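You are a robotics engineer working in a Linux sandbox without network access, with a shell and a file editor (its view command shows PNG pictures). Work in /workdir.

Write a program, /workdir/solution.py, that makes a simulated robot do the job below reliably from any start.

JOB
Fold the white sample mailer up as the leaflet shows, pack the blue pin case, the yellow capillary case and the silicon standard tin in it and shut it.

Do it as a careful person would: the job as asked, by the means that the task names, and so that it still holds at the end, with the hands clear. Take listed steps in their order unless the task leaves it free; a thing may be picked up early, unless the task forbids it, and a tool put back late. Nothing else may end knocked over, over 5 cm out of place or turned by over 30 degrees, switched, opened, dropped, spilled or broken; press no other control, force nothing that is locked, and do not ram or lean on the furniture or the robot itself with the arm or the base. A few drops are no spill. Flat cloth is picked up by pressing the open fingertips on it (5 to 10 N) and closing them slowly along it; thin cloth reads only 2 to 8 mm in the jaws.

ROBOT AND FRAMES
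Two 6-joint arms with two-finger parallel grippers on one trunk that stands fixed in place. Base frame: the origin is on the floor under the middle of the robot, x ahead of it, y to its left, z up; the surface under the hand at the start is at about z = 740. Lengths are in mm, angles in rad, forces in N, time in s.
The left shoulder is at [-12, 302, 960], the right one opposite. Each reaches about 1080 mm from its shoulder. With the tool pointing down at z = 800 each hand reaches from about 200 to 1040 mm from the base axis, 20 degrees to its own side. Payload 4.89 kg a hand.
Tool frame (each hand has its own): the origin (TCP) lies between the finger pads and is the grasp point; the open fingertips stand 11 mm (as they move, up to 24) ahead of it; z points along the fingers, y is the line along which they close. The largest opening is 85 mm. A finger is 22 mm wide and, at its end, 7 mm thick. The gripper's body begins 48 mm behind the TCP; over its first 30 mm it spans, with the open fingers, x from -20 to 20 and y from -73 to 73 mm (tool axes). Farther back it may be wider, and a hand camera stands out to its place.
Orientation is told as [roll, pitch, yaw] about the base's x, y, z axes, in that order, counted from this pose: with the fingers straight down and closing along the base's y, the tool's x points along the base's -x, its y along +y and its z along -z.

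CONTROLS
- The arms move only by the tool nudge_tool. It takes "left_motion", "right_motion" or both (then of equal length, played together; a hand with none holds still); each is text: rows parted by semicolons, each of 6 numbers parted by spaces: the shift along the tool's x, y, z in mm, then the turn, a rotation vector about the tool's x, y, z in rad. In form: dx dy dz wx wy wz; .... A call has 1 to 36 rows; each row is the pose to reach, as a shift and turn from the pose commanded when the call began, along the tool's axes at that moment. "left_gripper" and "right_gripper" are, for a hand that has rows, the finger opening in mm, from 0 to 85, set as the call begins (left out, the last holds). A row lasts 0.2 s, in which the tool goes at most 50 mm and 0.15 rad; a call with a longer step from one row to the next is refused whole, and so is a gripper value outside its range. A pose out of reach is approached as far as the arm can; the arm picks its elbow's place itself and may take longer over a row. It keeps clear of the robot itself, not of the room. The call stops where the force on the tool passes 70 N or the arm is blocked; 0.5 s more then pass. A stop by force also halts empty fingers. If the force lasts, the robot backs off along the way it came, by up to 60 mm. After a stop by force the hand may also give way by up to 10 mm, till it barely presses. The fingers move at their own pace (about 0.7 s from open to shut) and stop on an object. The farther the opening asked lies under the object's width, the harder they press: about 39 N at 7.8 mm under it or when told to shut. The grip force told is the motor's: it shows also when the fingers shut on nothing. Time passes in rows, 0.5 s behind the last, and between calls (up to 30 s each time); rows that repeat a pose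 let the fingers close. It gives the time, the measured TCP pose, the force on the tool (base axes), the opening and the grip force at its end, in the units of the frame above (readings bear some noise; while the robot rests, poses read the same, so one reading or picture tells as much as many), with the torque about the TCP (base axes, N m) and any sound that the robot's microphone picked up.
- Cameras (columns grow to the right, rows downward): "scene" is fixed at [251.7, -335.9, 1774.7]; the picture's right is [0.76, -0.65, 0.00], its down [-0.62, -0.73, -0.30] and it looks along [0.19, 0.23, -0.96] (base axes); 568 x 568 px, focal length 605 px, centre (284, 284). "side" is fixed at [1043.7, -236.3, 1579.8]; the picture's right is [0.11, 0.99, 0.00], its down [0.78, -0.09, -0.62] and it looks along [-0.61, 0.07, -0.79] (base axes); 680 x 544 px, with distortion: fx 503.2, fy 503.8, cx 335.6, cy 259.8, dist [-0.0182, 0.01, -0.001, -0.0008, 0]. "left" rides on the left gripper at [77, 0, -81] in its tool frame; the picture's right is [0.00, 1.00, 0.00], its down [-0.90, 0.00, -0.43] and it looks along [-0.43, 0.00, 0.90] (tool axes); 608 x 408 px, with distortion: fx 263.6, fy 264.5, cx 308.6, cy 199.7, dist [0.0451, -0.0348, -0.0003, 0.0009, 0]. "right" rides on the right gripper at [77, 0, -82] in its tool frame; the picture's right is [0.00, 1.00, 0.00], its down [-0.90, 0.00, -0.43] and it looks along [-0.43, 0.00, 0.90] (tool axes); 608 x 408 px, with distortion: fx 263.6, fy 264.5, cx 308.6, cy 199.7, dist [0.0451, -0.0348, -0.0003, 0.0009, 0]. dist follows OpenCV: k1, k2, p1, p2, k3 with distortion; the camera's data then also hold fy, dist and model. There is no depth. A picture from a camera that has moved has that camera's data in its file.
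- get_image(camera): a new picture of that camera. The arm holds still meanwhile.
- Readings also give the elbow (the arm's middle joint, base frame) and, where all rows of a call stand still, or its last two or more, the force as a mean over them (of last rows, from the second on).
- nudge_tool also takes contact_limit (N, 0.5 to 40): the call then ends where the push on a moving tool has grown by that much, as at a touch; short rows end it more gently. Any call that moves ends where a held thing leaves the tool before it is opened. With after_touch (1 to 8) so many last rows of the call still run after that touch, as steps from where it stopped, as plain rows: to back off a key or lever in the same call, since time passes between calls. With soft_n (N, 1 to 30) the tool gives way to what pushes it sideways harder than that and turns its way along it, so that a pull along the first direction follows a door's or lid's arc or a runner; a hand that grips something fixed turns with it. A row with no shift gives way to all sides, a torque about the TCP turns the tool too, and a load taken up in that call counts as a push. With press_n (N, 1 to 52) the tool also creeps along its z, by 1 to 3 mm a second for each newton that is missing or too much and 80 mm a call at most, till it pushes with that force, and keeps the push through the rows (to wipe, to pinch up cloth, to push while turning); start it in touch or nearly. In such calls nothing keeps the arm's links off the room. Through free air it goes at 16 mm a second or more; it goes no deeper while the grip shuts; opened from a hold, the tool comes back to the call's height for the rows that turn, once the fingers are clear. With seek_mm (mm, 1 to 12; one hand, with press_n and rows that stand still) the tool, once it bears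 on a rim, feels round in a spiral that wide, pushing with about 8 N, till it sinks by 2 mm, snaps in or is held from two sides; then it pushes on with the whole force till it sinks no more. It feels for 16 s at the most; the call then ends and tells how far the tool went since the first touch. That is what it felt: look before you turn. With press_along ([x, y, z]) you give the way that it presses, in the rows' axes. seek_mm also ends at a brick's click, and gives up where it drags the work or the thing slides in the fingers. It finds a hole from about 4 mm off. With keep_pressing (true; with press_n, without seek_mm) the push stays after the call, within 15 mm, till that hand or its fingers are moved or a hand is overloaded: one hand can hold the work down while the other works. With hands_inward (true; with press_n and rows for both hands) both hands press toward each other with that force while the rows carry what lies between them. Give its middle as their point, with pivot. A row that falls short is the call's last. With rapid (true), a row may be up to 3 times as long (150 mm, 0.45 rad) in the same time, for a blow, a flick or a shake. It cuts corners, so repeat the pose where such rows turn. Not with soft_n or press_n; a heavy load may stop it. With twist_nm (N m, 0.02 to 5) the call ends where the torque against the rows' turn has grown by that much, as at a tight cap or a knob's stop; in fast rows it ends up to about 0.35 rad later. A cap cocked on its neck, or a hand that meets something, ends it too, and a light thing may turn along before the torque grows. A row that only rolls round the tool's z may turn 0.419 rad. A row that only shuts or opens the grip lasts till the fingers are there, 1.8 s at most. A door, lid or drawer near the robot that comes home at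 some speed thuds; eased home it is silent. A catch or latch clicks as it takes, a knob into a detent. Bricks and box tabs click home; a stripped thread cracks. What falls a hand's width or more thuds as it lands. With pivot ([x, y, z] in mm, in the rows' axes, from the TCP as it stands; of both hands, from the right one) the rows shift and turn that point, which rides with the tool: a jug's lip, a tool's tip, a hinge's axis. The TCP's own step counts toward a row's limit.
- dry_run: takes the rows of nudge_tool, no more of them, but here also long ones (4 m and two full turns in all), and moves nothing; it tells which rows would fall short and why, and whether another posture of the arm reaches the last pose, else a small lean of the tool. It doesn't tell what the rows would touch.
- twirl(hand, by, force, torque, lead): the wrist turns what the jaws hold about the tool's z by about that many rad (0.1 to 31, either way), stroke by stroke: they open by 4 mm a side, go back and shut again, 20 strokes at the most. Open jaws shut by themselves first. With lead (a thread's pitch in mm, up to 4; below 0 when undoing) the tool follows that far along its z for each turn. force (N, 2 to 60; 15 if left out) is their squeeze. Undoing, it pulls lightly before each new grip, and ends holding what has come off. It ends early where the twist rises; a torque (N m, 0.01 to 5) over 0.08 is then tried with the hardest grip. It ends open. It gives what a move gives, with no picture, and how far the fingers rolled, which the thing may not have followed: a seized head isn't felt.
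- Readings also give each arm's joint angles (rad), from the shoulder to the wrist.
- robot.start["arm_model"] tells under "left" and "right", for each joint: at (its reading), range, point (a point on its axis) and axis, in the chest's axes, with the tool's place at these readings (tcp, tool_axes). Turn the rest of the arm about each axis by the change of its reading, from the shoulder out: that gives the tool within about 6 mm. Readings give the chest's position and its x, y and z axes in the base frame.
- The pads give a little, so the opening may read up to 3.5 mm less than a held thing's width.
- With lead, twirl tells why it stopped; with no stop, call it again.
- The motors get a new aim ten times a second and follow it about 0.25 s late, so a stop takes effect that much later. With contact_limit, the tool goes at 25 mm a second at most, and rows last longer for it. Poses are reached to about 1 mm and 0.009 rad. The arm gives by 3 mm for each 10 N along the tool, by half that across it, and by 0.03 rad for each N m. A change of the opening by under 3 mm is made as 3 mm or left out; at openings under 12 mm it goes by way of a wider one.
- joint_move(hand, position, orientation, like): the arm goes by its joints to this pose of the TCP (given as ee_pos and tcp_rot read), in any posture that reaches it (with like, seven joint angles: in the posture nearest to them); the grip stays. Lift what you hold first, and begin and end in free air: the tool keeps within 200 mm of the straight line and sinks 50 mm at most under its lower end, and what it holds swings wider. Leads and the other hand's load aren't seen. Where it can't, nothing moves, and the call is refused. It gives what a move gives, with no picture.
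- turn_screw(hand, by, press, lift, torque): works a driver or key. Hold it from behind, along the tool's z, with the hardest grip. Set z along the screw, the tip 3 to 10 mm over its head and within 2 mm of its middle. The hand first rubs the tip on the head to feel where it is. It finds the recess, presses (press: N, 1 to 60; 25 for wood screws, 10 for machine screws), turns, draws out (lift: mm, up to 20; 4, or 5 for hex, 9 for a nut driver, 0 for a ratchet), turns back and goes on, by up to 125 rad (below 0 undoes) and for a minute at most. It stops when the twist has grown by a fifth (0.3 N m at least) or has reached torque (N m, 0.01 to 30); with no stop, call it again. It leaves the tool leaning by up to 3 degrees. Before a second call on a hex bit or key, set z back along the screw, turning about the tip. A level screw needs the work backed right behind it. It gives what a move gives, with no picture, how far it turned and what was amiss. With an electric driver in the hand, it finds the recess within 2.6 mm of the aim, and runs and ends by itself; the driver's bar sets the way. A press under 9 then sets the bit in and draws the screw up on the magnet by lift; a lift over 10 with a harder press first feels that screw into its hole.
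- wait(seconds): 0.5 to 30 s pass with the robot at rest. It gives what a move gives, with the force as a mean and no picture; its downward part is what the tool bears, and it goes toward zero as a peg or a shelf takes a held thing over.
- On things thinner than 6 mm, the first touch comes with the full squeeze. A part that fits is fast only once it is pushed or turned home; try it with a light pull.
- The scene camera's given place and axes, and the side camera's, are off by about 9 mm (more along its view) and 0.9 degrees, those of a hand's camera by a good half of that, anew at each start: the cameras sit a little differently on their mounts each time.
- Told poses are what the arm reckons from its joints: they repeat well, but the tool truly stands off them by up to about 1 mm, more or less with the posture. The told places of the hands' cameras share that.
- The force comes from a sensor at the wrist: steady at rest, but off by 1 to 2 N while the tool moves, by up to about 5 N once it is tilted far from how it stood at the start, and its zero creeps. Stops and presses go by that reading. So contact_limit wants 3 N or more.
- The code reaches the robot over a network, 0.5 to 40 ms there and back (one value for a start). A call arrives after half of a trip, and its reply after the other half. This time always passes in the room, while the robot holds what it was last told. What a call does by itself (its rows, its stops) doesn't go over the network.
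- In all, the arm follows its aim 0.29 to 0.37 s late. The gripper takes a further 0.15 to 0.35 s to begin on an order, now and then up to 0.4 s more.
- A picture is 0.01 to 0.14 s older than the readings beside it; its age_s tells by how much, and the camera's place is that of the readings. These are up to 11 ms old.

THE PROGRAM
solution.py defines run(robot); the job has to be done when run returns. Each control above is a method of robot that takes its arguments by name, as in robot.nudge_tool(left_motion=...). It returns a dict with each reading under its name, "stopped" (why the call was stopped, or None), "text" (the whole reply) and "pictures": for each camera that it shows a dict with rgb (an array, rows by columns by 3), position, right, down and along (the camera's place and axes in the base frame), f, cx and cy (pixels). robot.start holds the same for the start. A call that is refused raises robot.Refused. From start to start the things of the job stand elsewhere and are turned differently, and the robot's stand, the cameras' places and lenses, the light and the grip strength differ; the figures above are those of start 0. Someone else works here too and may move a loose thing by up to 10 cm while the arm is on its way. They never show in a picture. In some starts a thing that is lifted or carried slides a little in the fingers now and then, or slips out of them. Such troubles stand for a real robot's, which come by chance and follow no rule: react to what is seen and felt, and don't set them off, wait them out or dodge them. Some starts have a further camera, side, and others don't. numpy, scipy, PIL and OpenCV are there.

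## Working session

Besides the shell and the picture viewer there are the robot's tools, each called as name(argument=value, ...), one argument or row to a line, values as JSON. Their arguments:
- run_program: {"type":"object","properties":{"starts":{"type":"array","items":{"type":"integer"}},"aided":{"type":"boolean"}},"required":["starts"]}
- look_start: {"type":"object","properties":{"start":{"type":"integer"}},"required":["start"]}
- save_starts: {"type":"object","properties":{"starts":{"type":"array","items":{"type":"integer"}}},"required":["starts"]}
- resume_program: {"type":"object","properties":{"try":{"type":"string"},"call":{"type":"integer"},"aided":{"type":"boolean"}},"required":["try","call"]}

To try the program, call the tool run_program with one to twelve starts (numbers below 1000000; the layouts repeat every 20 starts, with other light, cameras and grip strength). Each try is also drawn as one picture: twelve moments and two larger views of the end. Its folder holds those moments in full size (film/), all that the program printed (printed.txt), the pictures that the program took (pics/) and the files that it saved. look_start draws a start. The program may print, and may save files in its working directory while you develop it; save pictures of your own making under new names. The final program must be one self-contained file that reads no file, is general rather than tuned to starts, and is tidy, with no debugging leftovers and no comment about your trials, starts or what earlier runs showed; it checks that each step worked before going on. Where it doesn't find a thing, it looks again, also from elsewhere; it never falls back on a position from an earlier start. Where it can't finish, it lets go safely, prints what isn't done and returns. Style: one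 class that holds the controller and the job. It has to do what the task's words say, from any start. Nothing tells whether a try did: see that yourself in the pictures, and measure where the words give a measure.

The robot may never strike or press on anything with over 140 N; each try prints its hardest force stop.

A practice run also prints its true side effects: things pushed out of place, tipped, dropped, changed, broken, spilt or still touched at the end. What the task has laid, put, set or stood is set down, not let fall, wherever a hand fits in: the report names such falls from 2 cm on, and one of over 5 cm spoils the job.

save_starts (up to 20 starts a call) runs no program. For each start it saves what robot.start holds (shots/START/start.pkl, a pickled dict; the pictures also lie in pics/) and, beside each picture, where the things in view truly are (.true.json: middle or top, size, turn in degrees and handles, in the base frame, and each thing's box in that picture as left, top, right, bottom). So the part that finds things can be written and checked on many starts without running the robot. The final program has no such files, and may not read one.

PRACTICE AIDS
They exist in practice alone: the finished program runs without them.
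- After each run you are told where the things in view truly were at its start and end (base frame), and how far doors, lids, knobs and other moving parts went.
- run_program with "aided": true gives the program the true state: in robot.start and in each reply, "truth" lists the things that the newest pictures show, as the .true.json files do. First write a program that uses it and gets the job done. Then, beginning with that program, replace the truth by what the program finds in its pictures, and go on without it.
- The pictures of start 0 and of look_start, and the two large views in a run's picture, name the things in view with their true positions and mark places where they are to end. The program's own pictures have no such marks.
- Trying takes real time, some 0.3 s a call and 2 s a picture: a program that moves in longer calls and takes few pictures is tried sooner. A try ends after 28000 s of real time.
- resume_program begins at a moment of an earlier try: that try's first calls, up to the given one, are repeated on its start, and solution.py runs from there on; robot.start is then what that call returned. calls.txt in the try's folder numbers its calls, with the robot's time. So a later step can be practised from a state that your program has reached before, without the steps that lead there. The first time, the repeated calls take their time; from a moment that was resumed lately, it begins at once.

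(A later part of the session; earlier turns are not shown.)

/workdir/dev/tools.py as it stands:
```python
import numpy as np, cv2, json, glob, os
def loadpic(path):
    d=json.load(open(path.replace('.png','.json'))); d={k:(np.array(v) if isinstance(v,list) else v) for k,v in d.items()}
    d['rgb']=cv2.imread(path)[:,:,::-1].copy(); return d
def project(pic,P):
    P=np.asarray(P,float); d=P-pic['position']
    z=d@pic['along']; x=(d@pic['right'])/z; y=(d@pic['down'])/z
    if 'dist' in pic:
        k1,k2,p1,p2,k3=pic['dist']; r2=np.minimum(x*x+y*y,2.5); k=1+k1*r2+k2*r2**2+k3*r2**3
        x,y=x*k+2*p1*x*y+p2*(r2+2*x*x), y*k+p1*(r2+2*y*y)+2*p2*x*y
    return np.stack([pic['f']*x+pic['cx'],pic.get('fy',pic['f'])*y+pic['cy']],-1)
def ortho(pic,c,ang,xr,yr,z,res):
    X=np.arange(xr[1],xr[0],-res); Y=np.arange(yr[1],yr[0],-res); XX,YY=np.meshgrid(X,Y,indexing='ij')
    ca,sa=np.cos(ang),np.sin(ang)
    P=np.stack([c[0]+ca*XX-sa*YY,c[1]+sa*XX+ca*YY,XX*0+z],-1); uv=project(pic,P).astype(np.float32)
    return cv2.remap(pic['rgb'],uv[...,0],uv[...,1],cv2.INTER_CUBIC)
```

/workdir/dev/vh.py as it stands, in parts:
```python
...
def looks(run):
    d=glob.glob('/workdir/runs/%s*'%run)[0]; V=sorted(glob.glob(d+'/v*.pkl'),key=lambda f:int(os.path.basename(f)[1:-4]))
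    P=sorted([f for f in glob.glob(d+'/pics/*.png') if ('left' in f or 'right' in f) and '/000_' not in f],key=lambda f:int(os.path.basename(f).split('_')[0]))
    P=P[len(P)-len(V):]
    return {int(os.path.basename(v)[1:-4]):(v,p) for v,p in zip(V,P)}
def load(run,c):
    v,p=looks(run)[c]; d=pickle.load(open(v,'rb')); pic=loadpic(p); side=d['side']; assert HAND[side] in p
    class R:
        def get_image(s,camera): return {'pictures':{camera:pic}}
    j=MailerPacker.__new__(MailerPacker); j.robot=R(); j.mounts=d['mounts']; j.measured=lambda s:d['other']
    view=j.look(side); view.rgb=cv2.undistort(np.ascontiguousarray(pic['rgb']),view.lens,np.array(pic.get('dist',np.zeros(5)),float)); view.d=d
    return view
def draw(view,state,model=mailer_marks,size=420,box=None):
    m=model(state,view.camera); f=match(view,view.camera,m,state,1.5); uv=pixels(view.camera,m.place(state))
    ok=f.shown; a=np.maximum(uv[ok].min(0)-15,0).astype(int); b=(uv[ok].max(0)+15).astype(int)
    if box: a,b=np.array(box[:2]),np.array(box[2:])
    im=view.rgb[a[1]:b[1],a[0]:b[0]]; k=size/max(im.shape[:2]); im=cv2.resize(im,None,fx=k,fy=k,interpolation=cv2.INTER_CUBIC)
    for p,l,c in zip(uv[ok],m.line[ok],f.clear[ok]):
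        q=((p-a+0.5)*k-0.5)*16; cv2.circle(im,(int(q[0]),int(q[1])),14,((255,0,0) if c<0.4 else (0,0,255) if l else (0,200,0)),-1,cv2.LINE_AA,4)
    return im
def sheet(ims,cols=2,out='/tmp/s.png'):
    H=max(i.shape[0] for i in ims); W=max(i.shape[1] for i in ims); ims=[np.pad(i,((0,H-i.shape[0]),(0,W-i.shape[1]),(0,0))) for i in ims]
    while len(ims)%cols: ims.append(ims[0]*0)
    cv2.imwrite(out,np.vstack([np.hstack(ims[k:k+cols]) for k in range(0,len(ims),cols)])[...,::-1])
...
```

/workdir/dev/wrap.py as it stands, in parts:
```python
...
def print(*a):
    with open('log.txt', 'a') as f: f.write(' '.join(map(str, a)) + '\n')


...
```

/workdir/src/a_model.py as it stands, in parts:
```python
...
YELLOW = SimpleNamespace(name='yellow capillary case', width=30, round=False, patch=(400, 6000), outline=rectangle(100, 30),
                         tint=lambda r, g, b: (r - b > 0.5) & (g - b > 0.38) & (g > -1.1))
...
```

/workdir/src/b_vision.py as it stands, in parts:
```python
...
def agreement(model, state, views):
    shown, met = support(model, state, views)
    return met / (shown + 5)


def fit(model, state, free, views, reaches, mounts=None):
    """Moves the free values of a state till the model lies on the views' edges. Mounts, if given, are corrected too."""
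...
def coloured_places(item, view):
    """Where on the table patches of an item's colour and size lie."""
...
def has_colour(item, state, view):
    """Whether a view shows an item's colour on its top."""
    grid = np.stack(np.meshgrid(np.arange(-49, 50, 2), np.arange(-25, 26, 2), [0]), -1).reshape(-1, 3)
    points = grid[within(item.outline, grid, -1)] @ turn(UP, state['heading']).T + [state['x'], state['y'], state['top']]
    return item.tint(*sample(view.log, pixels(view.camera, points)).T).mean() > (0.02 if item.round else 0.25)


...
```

```bash
cd /workdir && for s in 15 19; do awk '/^== raise_side_wall/{p=1} /^== fold/{p=0} p' runs/044_start$s/log.txt | grep -vE "^  gl|OBS" | cut -c1-90 | tail -n 28; done; grep -n "def raise_side\|def raise_back\|def lift" -A16 dev/steps.py | head -70
```

```text
     meet_edge l c315 F [-5.  0.  4.] tip [-55. 217.  -0.] w0 
Trying again: the flap's edge slipped off the fingertip.
     withdraw l c318 F [ 1. -0.  1.] tip [-35. 201. 175.] w0 
     withdraw r c319 F [ 1. -0. -0.] tip [-14.  -1. 173.] w85 
== raise_side_wall 1 c322 t758
     press_down r c326 F [-10.  -8.  40.] tip [-7.  1.  3.] w86 
     meet_edge l c332 F [-0. -0.  0.] tip [-59. 217.  -0.] w0 
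     meet_edge l c333 F [-5.  0.  3.] tip [-56. 217.  -0.] w0 
Trying again: the flap's edge slipped off the fingertip.
     withdraw l c336 F [-0.  0. -0.] tip [-38. 202. 176.] w0 
     withdraw r c337 F [ 1. -1.  0.] tip [-13.  -1. 173.] w85 
== raise_side_wall 1 c340 t802
     press_down r c344 F [-9. -7. 40.] tip [-7.  1.  3.] w86 
     meet_edge l c350 F [-4. -1.  3.] tip [-58. 217.  -0.] w0 
     meet_edge l c351 F [-4.  1.  1.] tip [-57. 217.  -0.] w0 
Trying again: the flap's edge slipped off the fingertip.
     withdraw l c354 F [-0.  0. -0.] tip [-42. 201. 176.] w0 
     withdraw r c355 F [ 0. -0. -0.] tip [-14.  -1. 173.] w85 
== raise_side_wall 1 c358 t847
     press_down r c362 F [-6. -7. 39.] tip [-7.  1.  4.] w86 
     meet_edge l c368 F [-3.  0.  1.] tip [-59. 217.  -0.] w0 
     meet_edge l c369 F [-3.  1.  0.] tip [-56. 217.  -0.] w0 
     > c371 stopped in row 6 (right hand): the force on the tool passed its limit at 70 N 
Trying again: stopped in row 6 (right hand): the force on the tool passed its limit at 70 
     withdraw l c372 F [-1. -0. -0.] tip [-52. 213. 177.] w0 
     withdraw r c373 F [ 1. -1.  1.] tip [-12.   1. 188.] w85 
Not done (it did not work in six attempts): lock the side walls; pack the tin and the two 
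END c376 t891
     press_down l c193 F [-9.  5. 40.] tip [-7. -1.  3.] w86 
Trying again: the fingertip missed the flap's edge.
     withdraw l c199 F [ 1. -1.  0.] tip [-14.   0. 174.] w85 
     withdraw r c200 F [-0. -0. -0.] tip [ -47. -218.  176.] w0 
== raise_side_wall -1 c203 t476
     press_down l c207 F [-9.  5. 40.] tip [-7. -0.  3.] w86 
     meet_edge r c213 F [-0.  0.  2.] tip [ -56. -217.    2.] w0 
     meet_edge r c214 F [-6.  0.  4.] tip [ -55. -217.    2.] w0 
Trying again: the flap's edge slipped off the fingertip.
     withdraw l c216 F [ 0. -0.  0.] tip [-14.   1. 174.] w85 
     withdraw r c217 F [-0. -1. -0.] tip [ -38. -215.  175.] w0 
== raise_side_wall -1 c220 t524
     press_down l c224 F [-8.  5. 40.] tip [-6. -1.  4.] w86 
     meet_edge r c230 F [-1.  2.  2.] tip [ -57. -218.    6.] w0 
     meet_edge r c231 F [-0. -0.  0.] tip [ -46. -218.    5.] w0 
Trying again: the flap's edge slipped off the fingertip.
     withdraw l c233 F [ 0. -1.  0.] tip [-13.   1. 174.] w85 
     withdraw r c234 F [ 0. -0. -0.] tip [ -25. -216.  175.] w0 
== raise_side_wall -1 c237 t571
     press_down l c241 F [-9.  5. 41.] tip [-7. -1.  3.] w86 
     meet_edge r c247 F [-3. -0.  3.] tip [ -56. -217.    2.] w0 
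     > c248 stopped in row 5 (left hand): the force on the tool passed its limit at 70 N (
     meet_edge r c248 F [-0.  0.  0.] tip [ -54. -217.    2.] w0 
Trying again: stopped in row 5 (left hand): the force on the tool passed its limit at 70 N
     withdraw l c249 F [-0. -0. -0.] tip [-14.  -0. 188.] w85 
     withdraw r c250 F [ 0. -0. -1.] tip [ -54. -217.  175.] w0 
Not done (it did not work in six attempts): lock the side walls; pack the tin and the two 
END c253 t617
```

```bash
cd /workdir && for s in 0 2 4 15 16 19; do grep -A3 "== raise_front" runs/044_start$s/log.txt | grep press_down | head -1 | cut -c1-70; done; echo; awk '/^== pack blue/{p=1;n++} p&&(n==1||n==4)' runs/044_start2/log.txt | grep -v OBS | cut -c1-130 | head -18; echo; grep -E "place|== slide|== fold_ears|== set_long|OBS" runs/044_start16/log.txt | sed -n 5,12p | cut -c1-110;  grep -B2 -A8 "== set_long" runs/044_start4/log.txt | cut -c1-120 | head -14
cat > /tmp/a.py <<'EOF'
exec(open('/workdir/dev/vh.py').read())
ims=[]
R='044_start0'
for c in (414,417):
    v=load(R,c); t=dict(x=408.,y=-13.,top=774.5,heading=90.); m=partial(item_marks,YELLOW)
    ims.append(draw(v,t,m,size=330,box=(190,70,430,250))); f=fit(m,t,['x','y','top','heading'],[v],(4,3,2)); print(c,np.round(list(f.values()),1),agreement(m,f,[v]),has_colour(YELLOW,f,v),list(np.round(list(coloured_places(YELLOW,v)))))
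R='044_start2'; L=sorted(looks(R)); cs=[c for c in L if 400<c<420]; print(cs)
v=load(R,cs[-3]); ims.append(cv2.resize(v.rgb[110:350,190:430],(330,330)))
sheet(ims,3)
EOF
python3 /tmp/a.py
```

```text
     press_down l c27 F [-1.  3. 43.] tip [26. -9.  7.] w86 
     press_down r c27 F [-3. -3. 42.] tip [26. 10.  7.] w86 
     press_down l c27 F [-1.  6. 42.] tip [ 26. -10.   7.] w86 
     press_down r c27 F [-1.  1. 42.] tip [27. 10.  7.] w86 
     press_down r c27 F [ 4. -5. 40.] tip [27. 11.  8.] w86 
     press_down l c27 F [-2.  3. 43.] tip [ 26. -10.   7.] w86 

== pack blue pin case c406 t879
  item blue p c408 t879 [ 587.7 -494.8  763.6   43.8] a0.90 ([587.0, -496.0, 756.0], -137.0, 0)
  item blue p c410 t884 [ 586.  -495.4  761.5   43.2] a0.91 ([587.0, -496.0, 756.0], -137.0, 0)
  item blue p c412 t886 [ 585.8 -495.   762.1   43.1] a0.92 ([587.0, -496.0, 756.0], -137.0, 0)
     pick_up r c413 F [ 2.  2. -2.] tip [ 155. -507.   43.] w70 
     pick_up r c414 F [ 9.  6. -6.] tip [ 155. -507.   50.] w70 
Trying again: the blue pin case is not between the fingers.
     withdraw r c417 F [ 0. -0. -0.] tip [ 152. -510.  183.] w70 
  item blue p c422 t906 None None ([587.0, -496.0, 756.0], -137.0, 0)
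  item blue p c425 t911 None None ([587.0, -496.0, 756.0], -137.0, 0)
== pack blue pin case c466 t982
  item blue p c468 t982 [ 587.6 -495.2  763.2   43.9] a0.90 ([587.0, -496.0, 756.0], -137.0, 0)
  item blue p c470 t987 [ 585.8 -495.4  761.9   43.1] a0.92 ([587.0, -496.0, 756.0], -137.0, 0)
  item blue p c472 t989 [ 585.8 -495.3  762.4   43.1] a0.92 ([587.0, -496.0, 756.0], -137.0, 0)
     pick_up r c473 F [ 3.  4. -2.] tip [ 155. -507.   42.] w70 
     pick_up r c474 F [10.  9. -8.] tip [ 155. -507.   48.] w69 
     pick_up r c475 F [13.  4.  1.] tip [ 157. -508.   47.] w46 
  gll c478 t998 a0.67 417 3 1

  OBS c97 t195 a0.62 401 66 19 Fro=84 Bac=84
  place [400.  60.   8.]
== slide c97 t195
  OBS c107 t217 a0.66 396 58 8 Fro=83 Bac=81 rbEar=-5 rfEar=-3
== fold_ears -1 c107 t217
  OBS c127 t262 a0.65 399 60 9 Fro=67 Bac=75 rbEar=84 rfEar=81
== fold_ears 1 c127 t262
Trying again: the left hand did not get to its place.
     > c231 stopped in row 4 (right hand): the held thing left the tool; the commanded pose is now the measured one
  OBS c236 t535 a0.69 447 -14 -4 Fro=67 Bac=75 lbEar=86 lfEar=96 rbEar=84 rfEar=91
== set_long_walls c236 t535
  glr c238 t537 a0.77 447 -14 -4
     press_down r c240 F [-9. -5. 41.] tip [ -3. -74.   4.] w86 
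  gll c241 t541 a0.67 447 -14 -4
     > c244 stopped in row 4 (right hand): the held thing left the tool; the commanded pose is now the measured one
  OBS c248 t555 a0.68 454 -17 -9 Fro=72 Bac=84 lbEar=86 lfEar=96 rbEar=84 rfEar=91
== set_long_walls c248 t555
  glr c250 t565 a0.77 454 -16 -9
     press_down r c252 F [-3. -3. 39.] tip [ -2. -75.   4.] w86 
  gll c253 t569 a0.54 452(450) -17 -9
  OBS c259 t581 a0.70 452 -18(-16) -10 Fro=84 Bac=85 lbEar=86 lfEar=96 rbEar=83 rfEar=92
== slide c259 t581
414 [409.2 -14.9 773.3  90. ] 0.9066908924461543 True [array([407., -16.])]
417 [409.6 -15.1 773.4  90.1] 0.9128721505502714 True [array([408., -15.])]
[402, 403, 405, 407, 408, 410, 412, 419]
```

View /tmp/s.png

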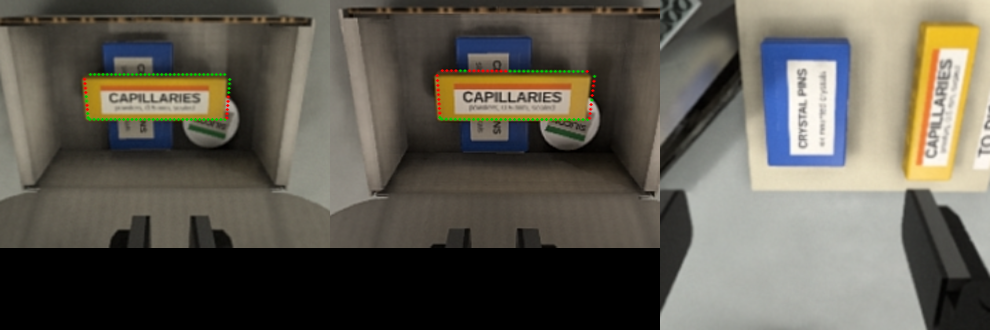

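```bash
cd /workdir; ls; wc -l src/*.py dev/*; cat src/a_model.py
```

```text
dev
pics
runs
shots
solution.py
src
start0
   209 src/a_model.py
   266 src/b_vision.py
   696 src/c_job.py
    70 dev/base.py
    18 dev/brief.sh
    11 dev/build.py
   122 dev/core.py
     9 dev/data.py
    57 dev/devrun.py
    97 dev/fake.py
    38 dev/fake2.py
    99 dev/geo.py
     3 dev/lg.sh
     5 dev/mk.sh
    48 dev/opt.py
    10 dev/sheet.py
    19 dev/smoke.py
   404 dev/steps.py
    15 dev/t1.py
    17 dev/t2.py
    24 dev/t3.py
    19 dev/t4.py
    26 dev/t5.py
    16 dev/tools.py
    33 dev/vh.py
   247 dev/vision.py
    24 dev/vt.py
   127 dev/wrap.py
  2729 total
"""Folds the sample mailer up, packs the two cases and the tin in it and shuts it.

One hand holds the mailer while the other bends a crease well past its angle, so that it springs back to about square.
The hands' cameras, calibrated on the flat blank, fit a jointed model of the mailer to its edges before and after each step.
Places on the mailer are given in its own frame: origin on the table under the base's middle, x toward the lid, y to the left.
Lengths are in mm and angles in degrees; side is 1 for left and -1 for right.
"""
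import re
from contextlib import suppress
from functools import partial
from itertools import product
from types import SimpleNamespace

import cv2
import numpy as np
from scipy.ndimage import distance_transform_edt, maximum_filter
from scipy.optimize import least_squares
from scipy.spatial.transform import Rotation

HAND = {1: 'left', -1: 'right'}
DOWN = np.diag([-1.0, 1.0, -1.0])
UP = np.array([0.0, 0.0, 1.0])
TABLE = 740.0
CARD = 2.5
POSE = ['x', 'y', 'heading']
WORKING_PLACE = np.array([440.0, 0.0, 0.0])
LEAST_EAR = 62
THICK = 16.0
ITEM_TOP = TABLE + 1.5 * THICK


class Trouble(Exception):
    """A step went wrong and may be tried again."""


class Failure(Exception):
    """The job cannot go on."""


# ---------------------------------------------------------------- geometry

def unit(vector):
    return np.asarray(vector, float) / np.linalg.norm(vector)


def turn(axis, degrees):
    return cv2.Rodrigues(np.asarray(axis, float) * np.radians(degrees))[0]


def tool(yaw=0.0, back=0.0, left=0.0):
    """Tool axes: pointing down, turned by yaw, the wrist leaning toward +x by back and toward +y by left."""
    wrist = [np.tan(np.radians(back)), np.tan(np.radians(left)), 1.0]
    return Rotation.align_vectors([unit(wrist)], [UP])[0].as_matrix() @ turn(UP, yaw) @ DOWN


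def tip(opening=0.0):
    """Where the middle of the fingertips is, in tool axes."""
    return UP * np.interp(opening, [0, 15, 30, 45, 60, 72, 85], [24.3, 24.5, 23.9, 22.2, 19.0, 16.0, 11.2])


def foremost(axes, direction):
    """The point of the tool that lies on a face which the shut fingertips push in a direction."""
    way = axes.T @ unit(direction)
    return tip() + way * (11 * abs(way[0]) + 7 * abs(way[1]))


def between(start, poses, step):
    """The rows that lead from a pose through others, no longer than step each."""
    rows = []
    for (place, axes), (end, end_axes) in zip([start] + poses, poses):
        spin = Rotation.from_matrix(axes.T @ end_axes).as_rotvec()
        count = max(1, int(np.ceil(max(np.linalg.norm(end - place) / step, np.linalg.norm(spin) / 0.14))))
        rows += [(place + (end - place) * share, axes @ Rotation.from_rotvec(spin * share).as_matrix())
                 for share in np.arange(1, count + 1) / count]
    return rows


def motion_text(start, rows):
    place, axes = start
    return '; '.join(' '.join(f'{value:.4f}' for value in (*(end - place) @ axes, *Rotation.from_matrix(axes.T @ end_axes).as_rotvec()))
                     for end, end_axes in rows)


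def swing(crease, flat, toward, radius, angle):
    """A point on the outer face of a flap folded by angle, and the direction in which it goes on folding."""
    cos, sin = np.cos(np.radians(angle)), np.sin(np.radians(angle))
    flat, toward = np.asarray(flat, float), np.asarray(toward, float)
    onward = cos * toward - sin * flat
    return crease + radius * (cos * flat + sin * toward) - CARD / 2 * onward, onward


def lid_frame(angle):
    """The lid's crease, the direction in which the lid runs from it and the direction in which it shuts."""
    cos, sin = np.cos(np.radians(angle)), np.sin(np.radians(angle))
    return np.array([52.7, 0, 69.25]), np.array([-sin, 0, cos]), np.array([-cos, 0, -sin])


def on_tuck(lid, tuck, radius):
    crease, along, _ = lid_frame(lid)
    return crease + 99.5 * along + radius * lid_frame(lid + tuck)[1]


def borders(outline):
    """The sides of a convex outline: their starts, their ends and their outward normals."""
    starts = np.array(outline, float)
    ends = np.roll(starts, -1, axis=0)
    out = (ends - starts)[:, ::-1] * [1, -1] / np.linalg.norm(ends - starts, axis=1, keepdims=True)
    return starts, ends, out * np.sign(out[0] @ (starts[0] - starts.mean(0)))


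def dots(outline, spacing=4.0):
    """Points all along an outline, and the outward normal at each."""
    rows = []
    for start, end, out in zip(*borders(outline)):
        count = max(1, round(np.linalg.norm(end - start) / spacing))
        rows += [(*(start + (end - start) * (k + 0.5) / count), 0, *out, 0) for k in range(count)]
    return np.hsplit(np.array(rows), 2)


def within(outline, points, margin=0.0):
    starts, _, out = borders(outline)
    return (points[..., :2] @ out.T - (starts * out).sum(1)).max(-1) < margin


def rectangle(length, width):
    return [(x * length / 2, y * width / 2) for x, y in ((-1, -1), (1, -1), (1, 1), (-1, 1))]


# ---------------------------------------------------------------- the things of the job

def blank():
    """The mailer's panels as they lie flat: parent, direction away from the crease, and outline from the crease on."""
    panels = {
        'base': (None, None, rectangle(103, 176)),
        'front': ('base', (-1, 0), [(-51.5, -85), (-51.5, 85), (-119.5, 85), (-119.5, -85)]),
        'back': ('base', (1, 0), [(51.5, -85), (51.5, 85), (119.5, 85), (119.5, -85)]),
        'lid': ('back', (1, 0), [(119.5, -77), (119.5, 77), (219, 77), (219, -77)]),
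        'tuck': ('lid', (1, 0), [(219, -72.5), (219, 72.5), (262, 72.5), (275, 66), (280, 53),
                                 (280, -53), (275, -66), (262, -72.5)])}
    ear = [(116.5, 84.7), (54.5, 84.7), (54.5, 128), (58, 132.3), (100.5, 132.3), (116.5, 105.7)]
    for side, name in HAND.items():
        for part, parent, outline in (
                ('back ear', 'back', ear),
                ('front ear', 'front', [(-x, y) for x, y in ear]),
                ('wing', 'lid', [(213, 77), (122, 77), (125.3, 92), (134, 106.5), (149, 124), (165, 136), (193, 136)]),
                ('wall', 'base', [(-53, 88), (53, 88), (53, 156), (-53, 156)]),
                ('ridge', f'{name} wall', [(-49, 156), (49, 156), (49, 163), (-49, 163)]),
                ('liner', f'{name} ridge', [(-48, 163), (48, 163), (45.5, 229), (-45.5, 229)])):
            panels[f'{name} {part}'] = (parent, (0, side), [(x, side * y) for x, y in outline])
    return panels


PANELS = blank()
NAMES = list(PANELS)
CUT, SLOT = -1, -2


def mailer_edges():
    """Points on the mailer's edges: their panel, place, outward normal and kind (CUT, SLOT or the crease they lie on)."""
    rows = [(0, x, side * 81.7, CARD / 2, 0, 1, 0, SLOT) for side in HAND for x in np.linspace(-9, 9, 7)]
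    for index, (name, (parent, _, outline)) in enumerate(PANELS.items()):
        points, out = dots(outline)
        kind = np.full(len(points), CUT)
        for other, (its_parent, _, its_outline) in PANELS.items():
            if name == its_parent or other == parent:
                kind[within(its_outline, points, 0.4)] = index if other == parent else NAMES.index(other)
        notch = (name == 'front') & (kind == CUT) & (np.abs(points[:, 1]) < 13)
        rows += list(np.column_stack([np.full(len(points), index), points, out, kind])[~notch])
    table = np.array(rows)
    return SimpleNamespace(panel=table[:, 0].astype(int), point=table[:, 1:4], out=table[:, 4:7], kind=table[:, 7].astype(int))


EDGES = mailer_edges()


def shapes(crease):
    """The angles that a crease may have. A side wall may also be curled in several ways."""
    *side, kind = crease.split()
    if kind == 'wall':
        curls = [{f'{side[0]} ridge': ridge, f'{side[0]} liner': liner} for ridge, liner in ((0, 0), (55, 0), (55, 45), (94, 85.5))]
        return [{crease: angle, **curl} for curl in curls for angle in np.arange(0, 91, 3.0)]
    low, high, step = {'front': (0, 100, 3), 'back': (0, 100, 1.5), 'lid': (-45, 92, 2)}.get(kind, (-15, 125, 3))
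    return [{crease: angle} for angle in np.arange(low, high, float(step))]


def frames(state):
    """The rotations and shifts that take the panels from the flat blank to their places in the room."""
    placed = {'base': (turn(UP, state['heading']), np.array([state['x'], state['y'], TABLE + CARD / 2]))}
    for name in NAMES[1:]:
        parent, (dx, dy), outline = PANELS[name]
        fold, crease = turn((dy, -dx, 0), state[name]), np.array([*outline[0], 0])
        spin, shift = placed[parent]
        placed[name] = spin @ fold, shift + spin @ (crease - fold @ crease)
    return [np.array(column) for column in zip(*placed.values())]


# The tint is what sets a thing's colour apart, from the logarithms of red, green and blue against white; patch is its area.
TIN = SimpleNamespace(name='silicon standard tin', width=42, round=True, patch=(25, 500),
                      outline=[(21 * np.cos(a), 21 * np.sin(a)) for a in np.arange(32) * np.pi / 16],
                      tint=lambda r, g, b: (g - r > 0.2) & (g - b > 0.1))
BLUE = SimpleNamespace(name='blue pin case', width=50, round=False, patch=(500, 7000), outline=rectangle(80, 50),
                       tint=lambda r, g, b: (b - r > 0.5) & (b - g > 0.28))
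YELLOW = SimpleNamespace(name='yellow capillary case', width=30, round=False, patch=(400, 6000), outline=rectangle(100, 30),
                         tint=lambda r, g, b: (r - b > 0.5) & (g - b > 0.38) & (g > -1.1))

# Where each thing is set down in the box, and how it is held: the tool's yaw and lean, how far off its middle and how deep.
BERTHS = [(TIN, SimpleNamespace(middle=(18, 10, CARD), yaw=0, lean=-10, ahead=0, depth=11)),
          (BLUE, SimpleNamespace(middle=(3, -11, CARD), yaw=0, lean=0, ahead=10, depth=12)),
          (YELLOW, SimpleNamespace(middle=(0, 0, CARD + THICK), yaw=90, lean=0, ahead=0, depth=7))]
```

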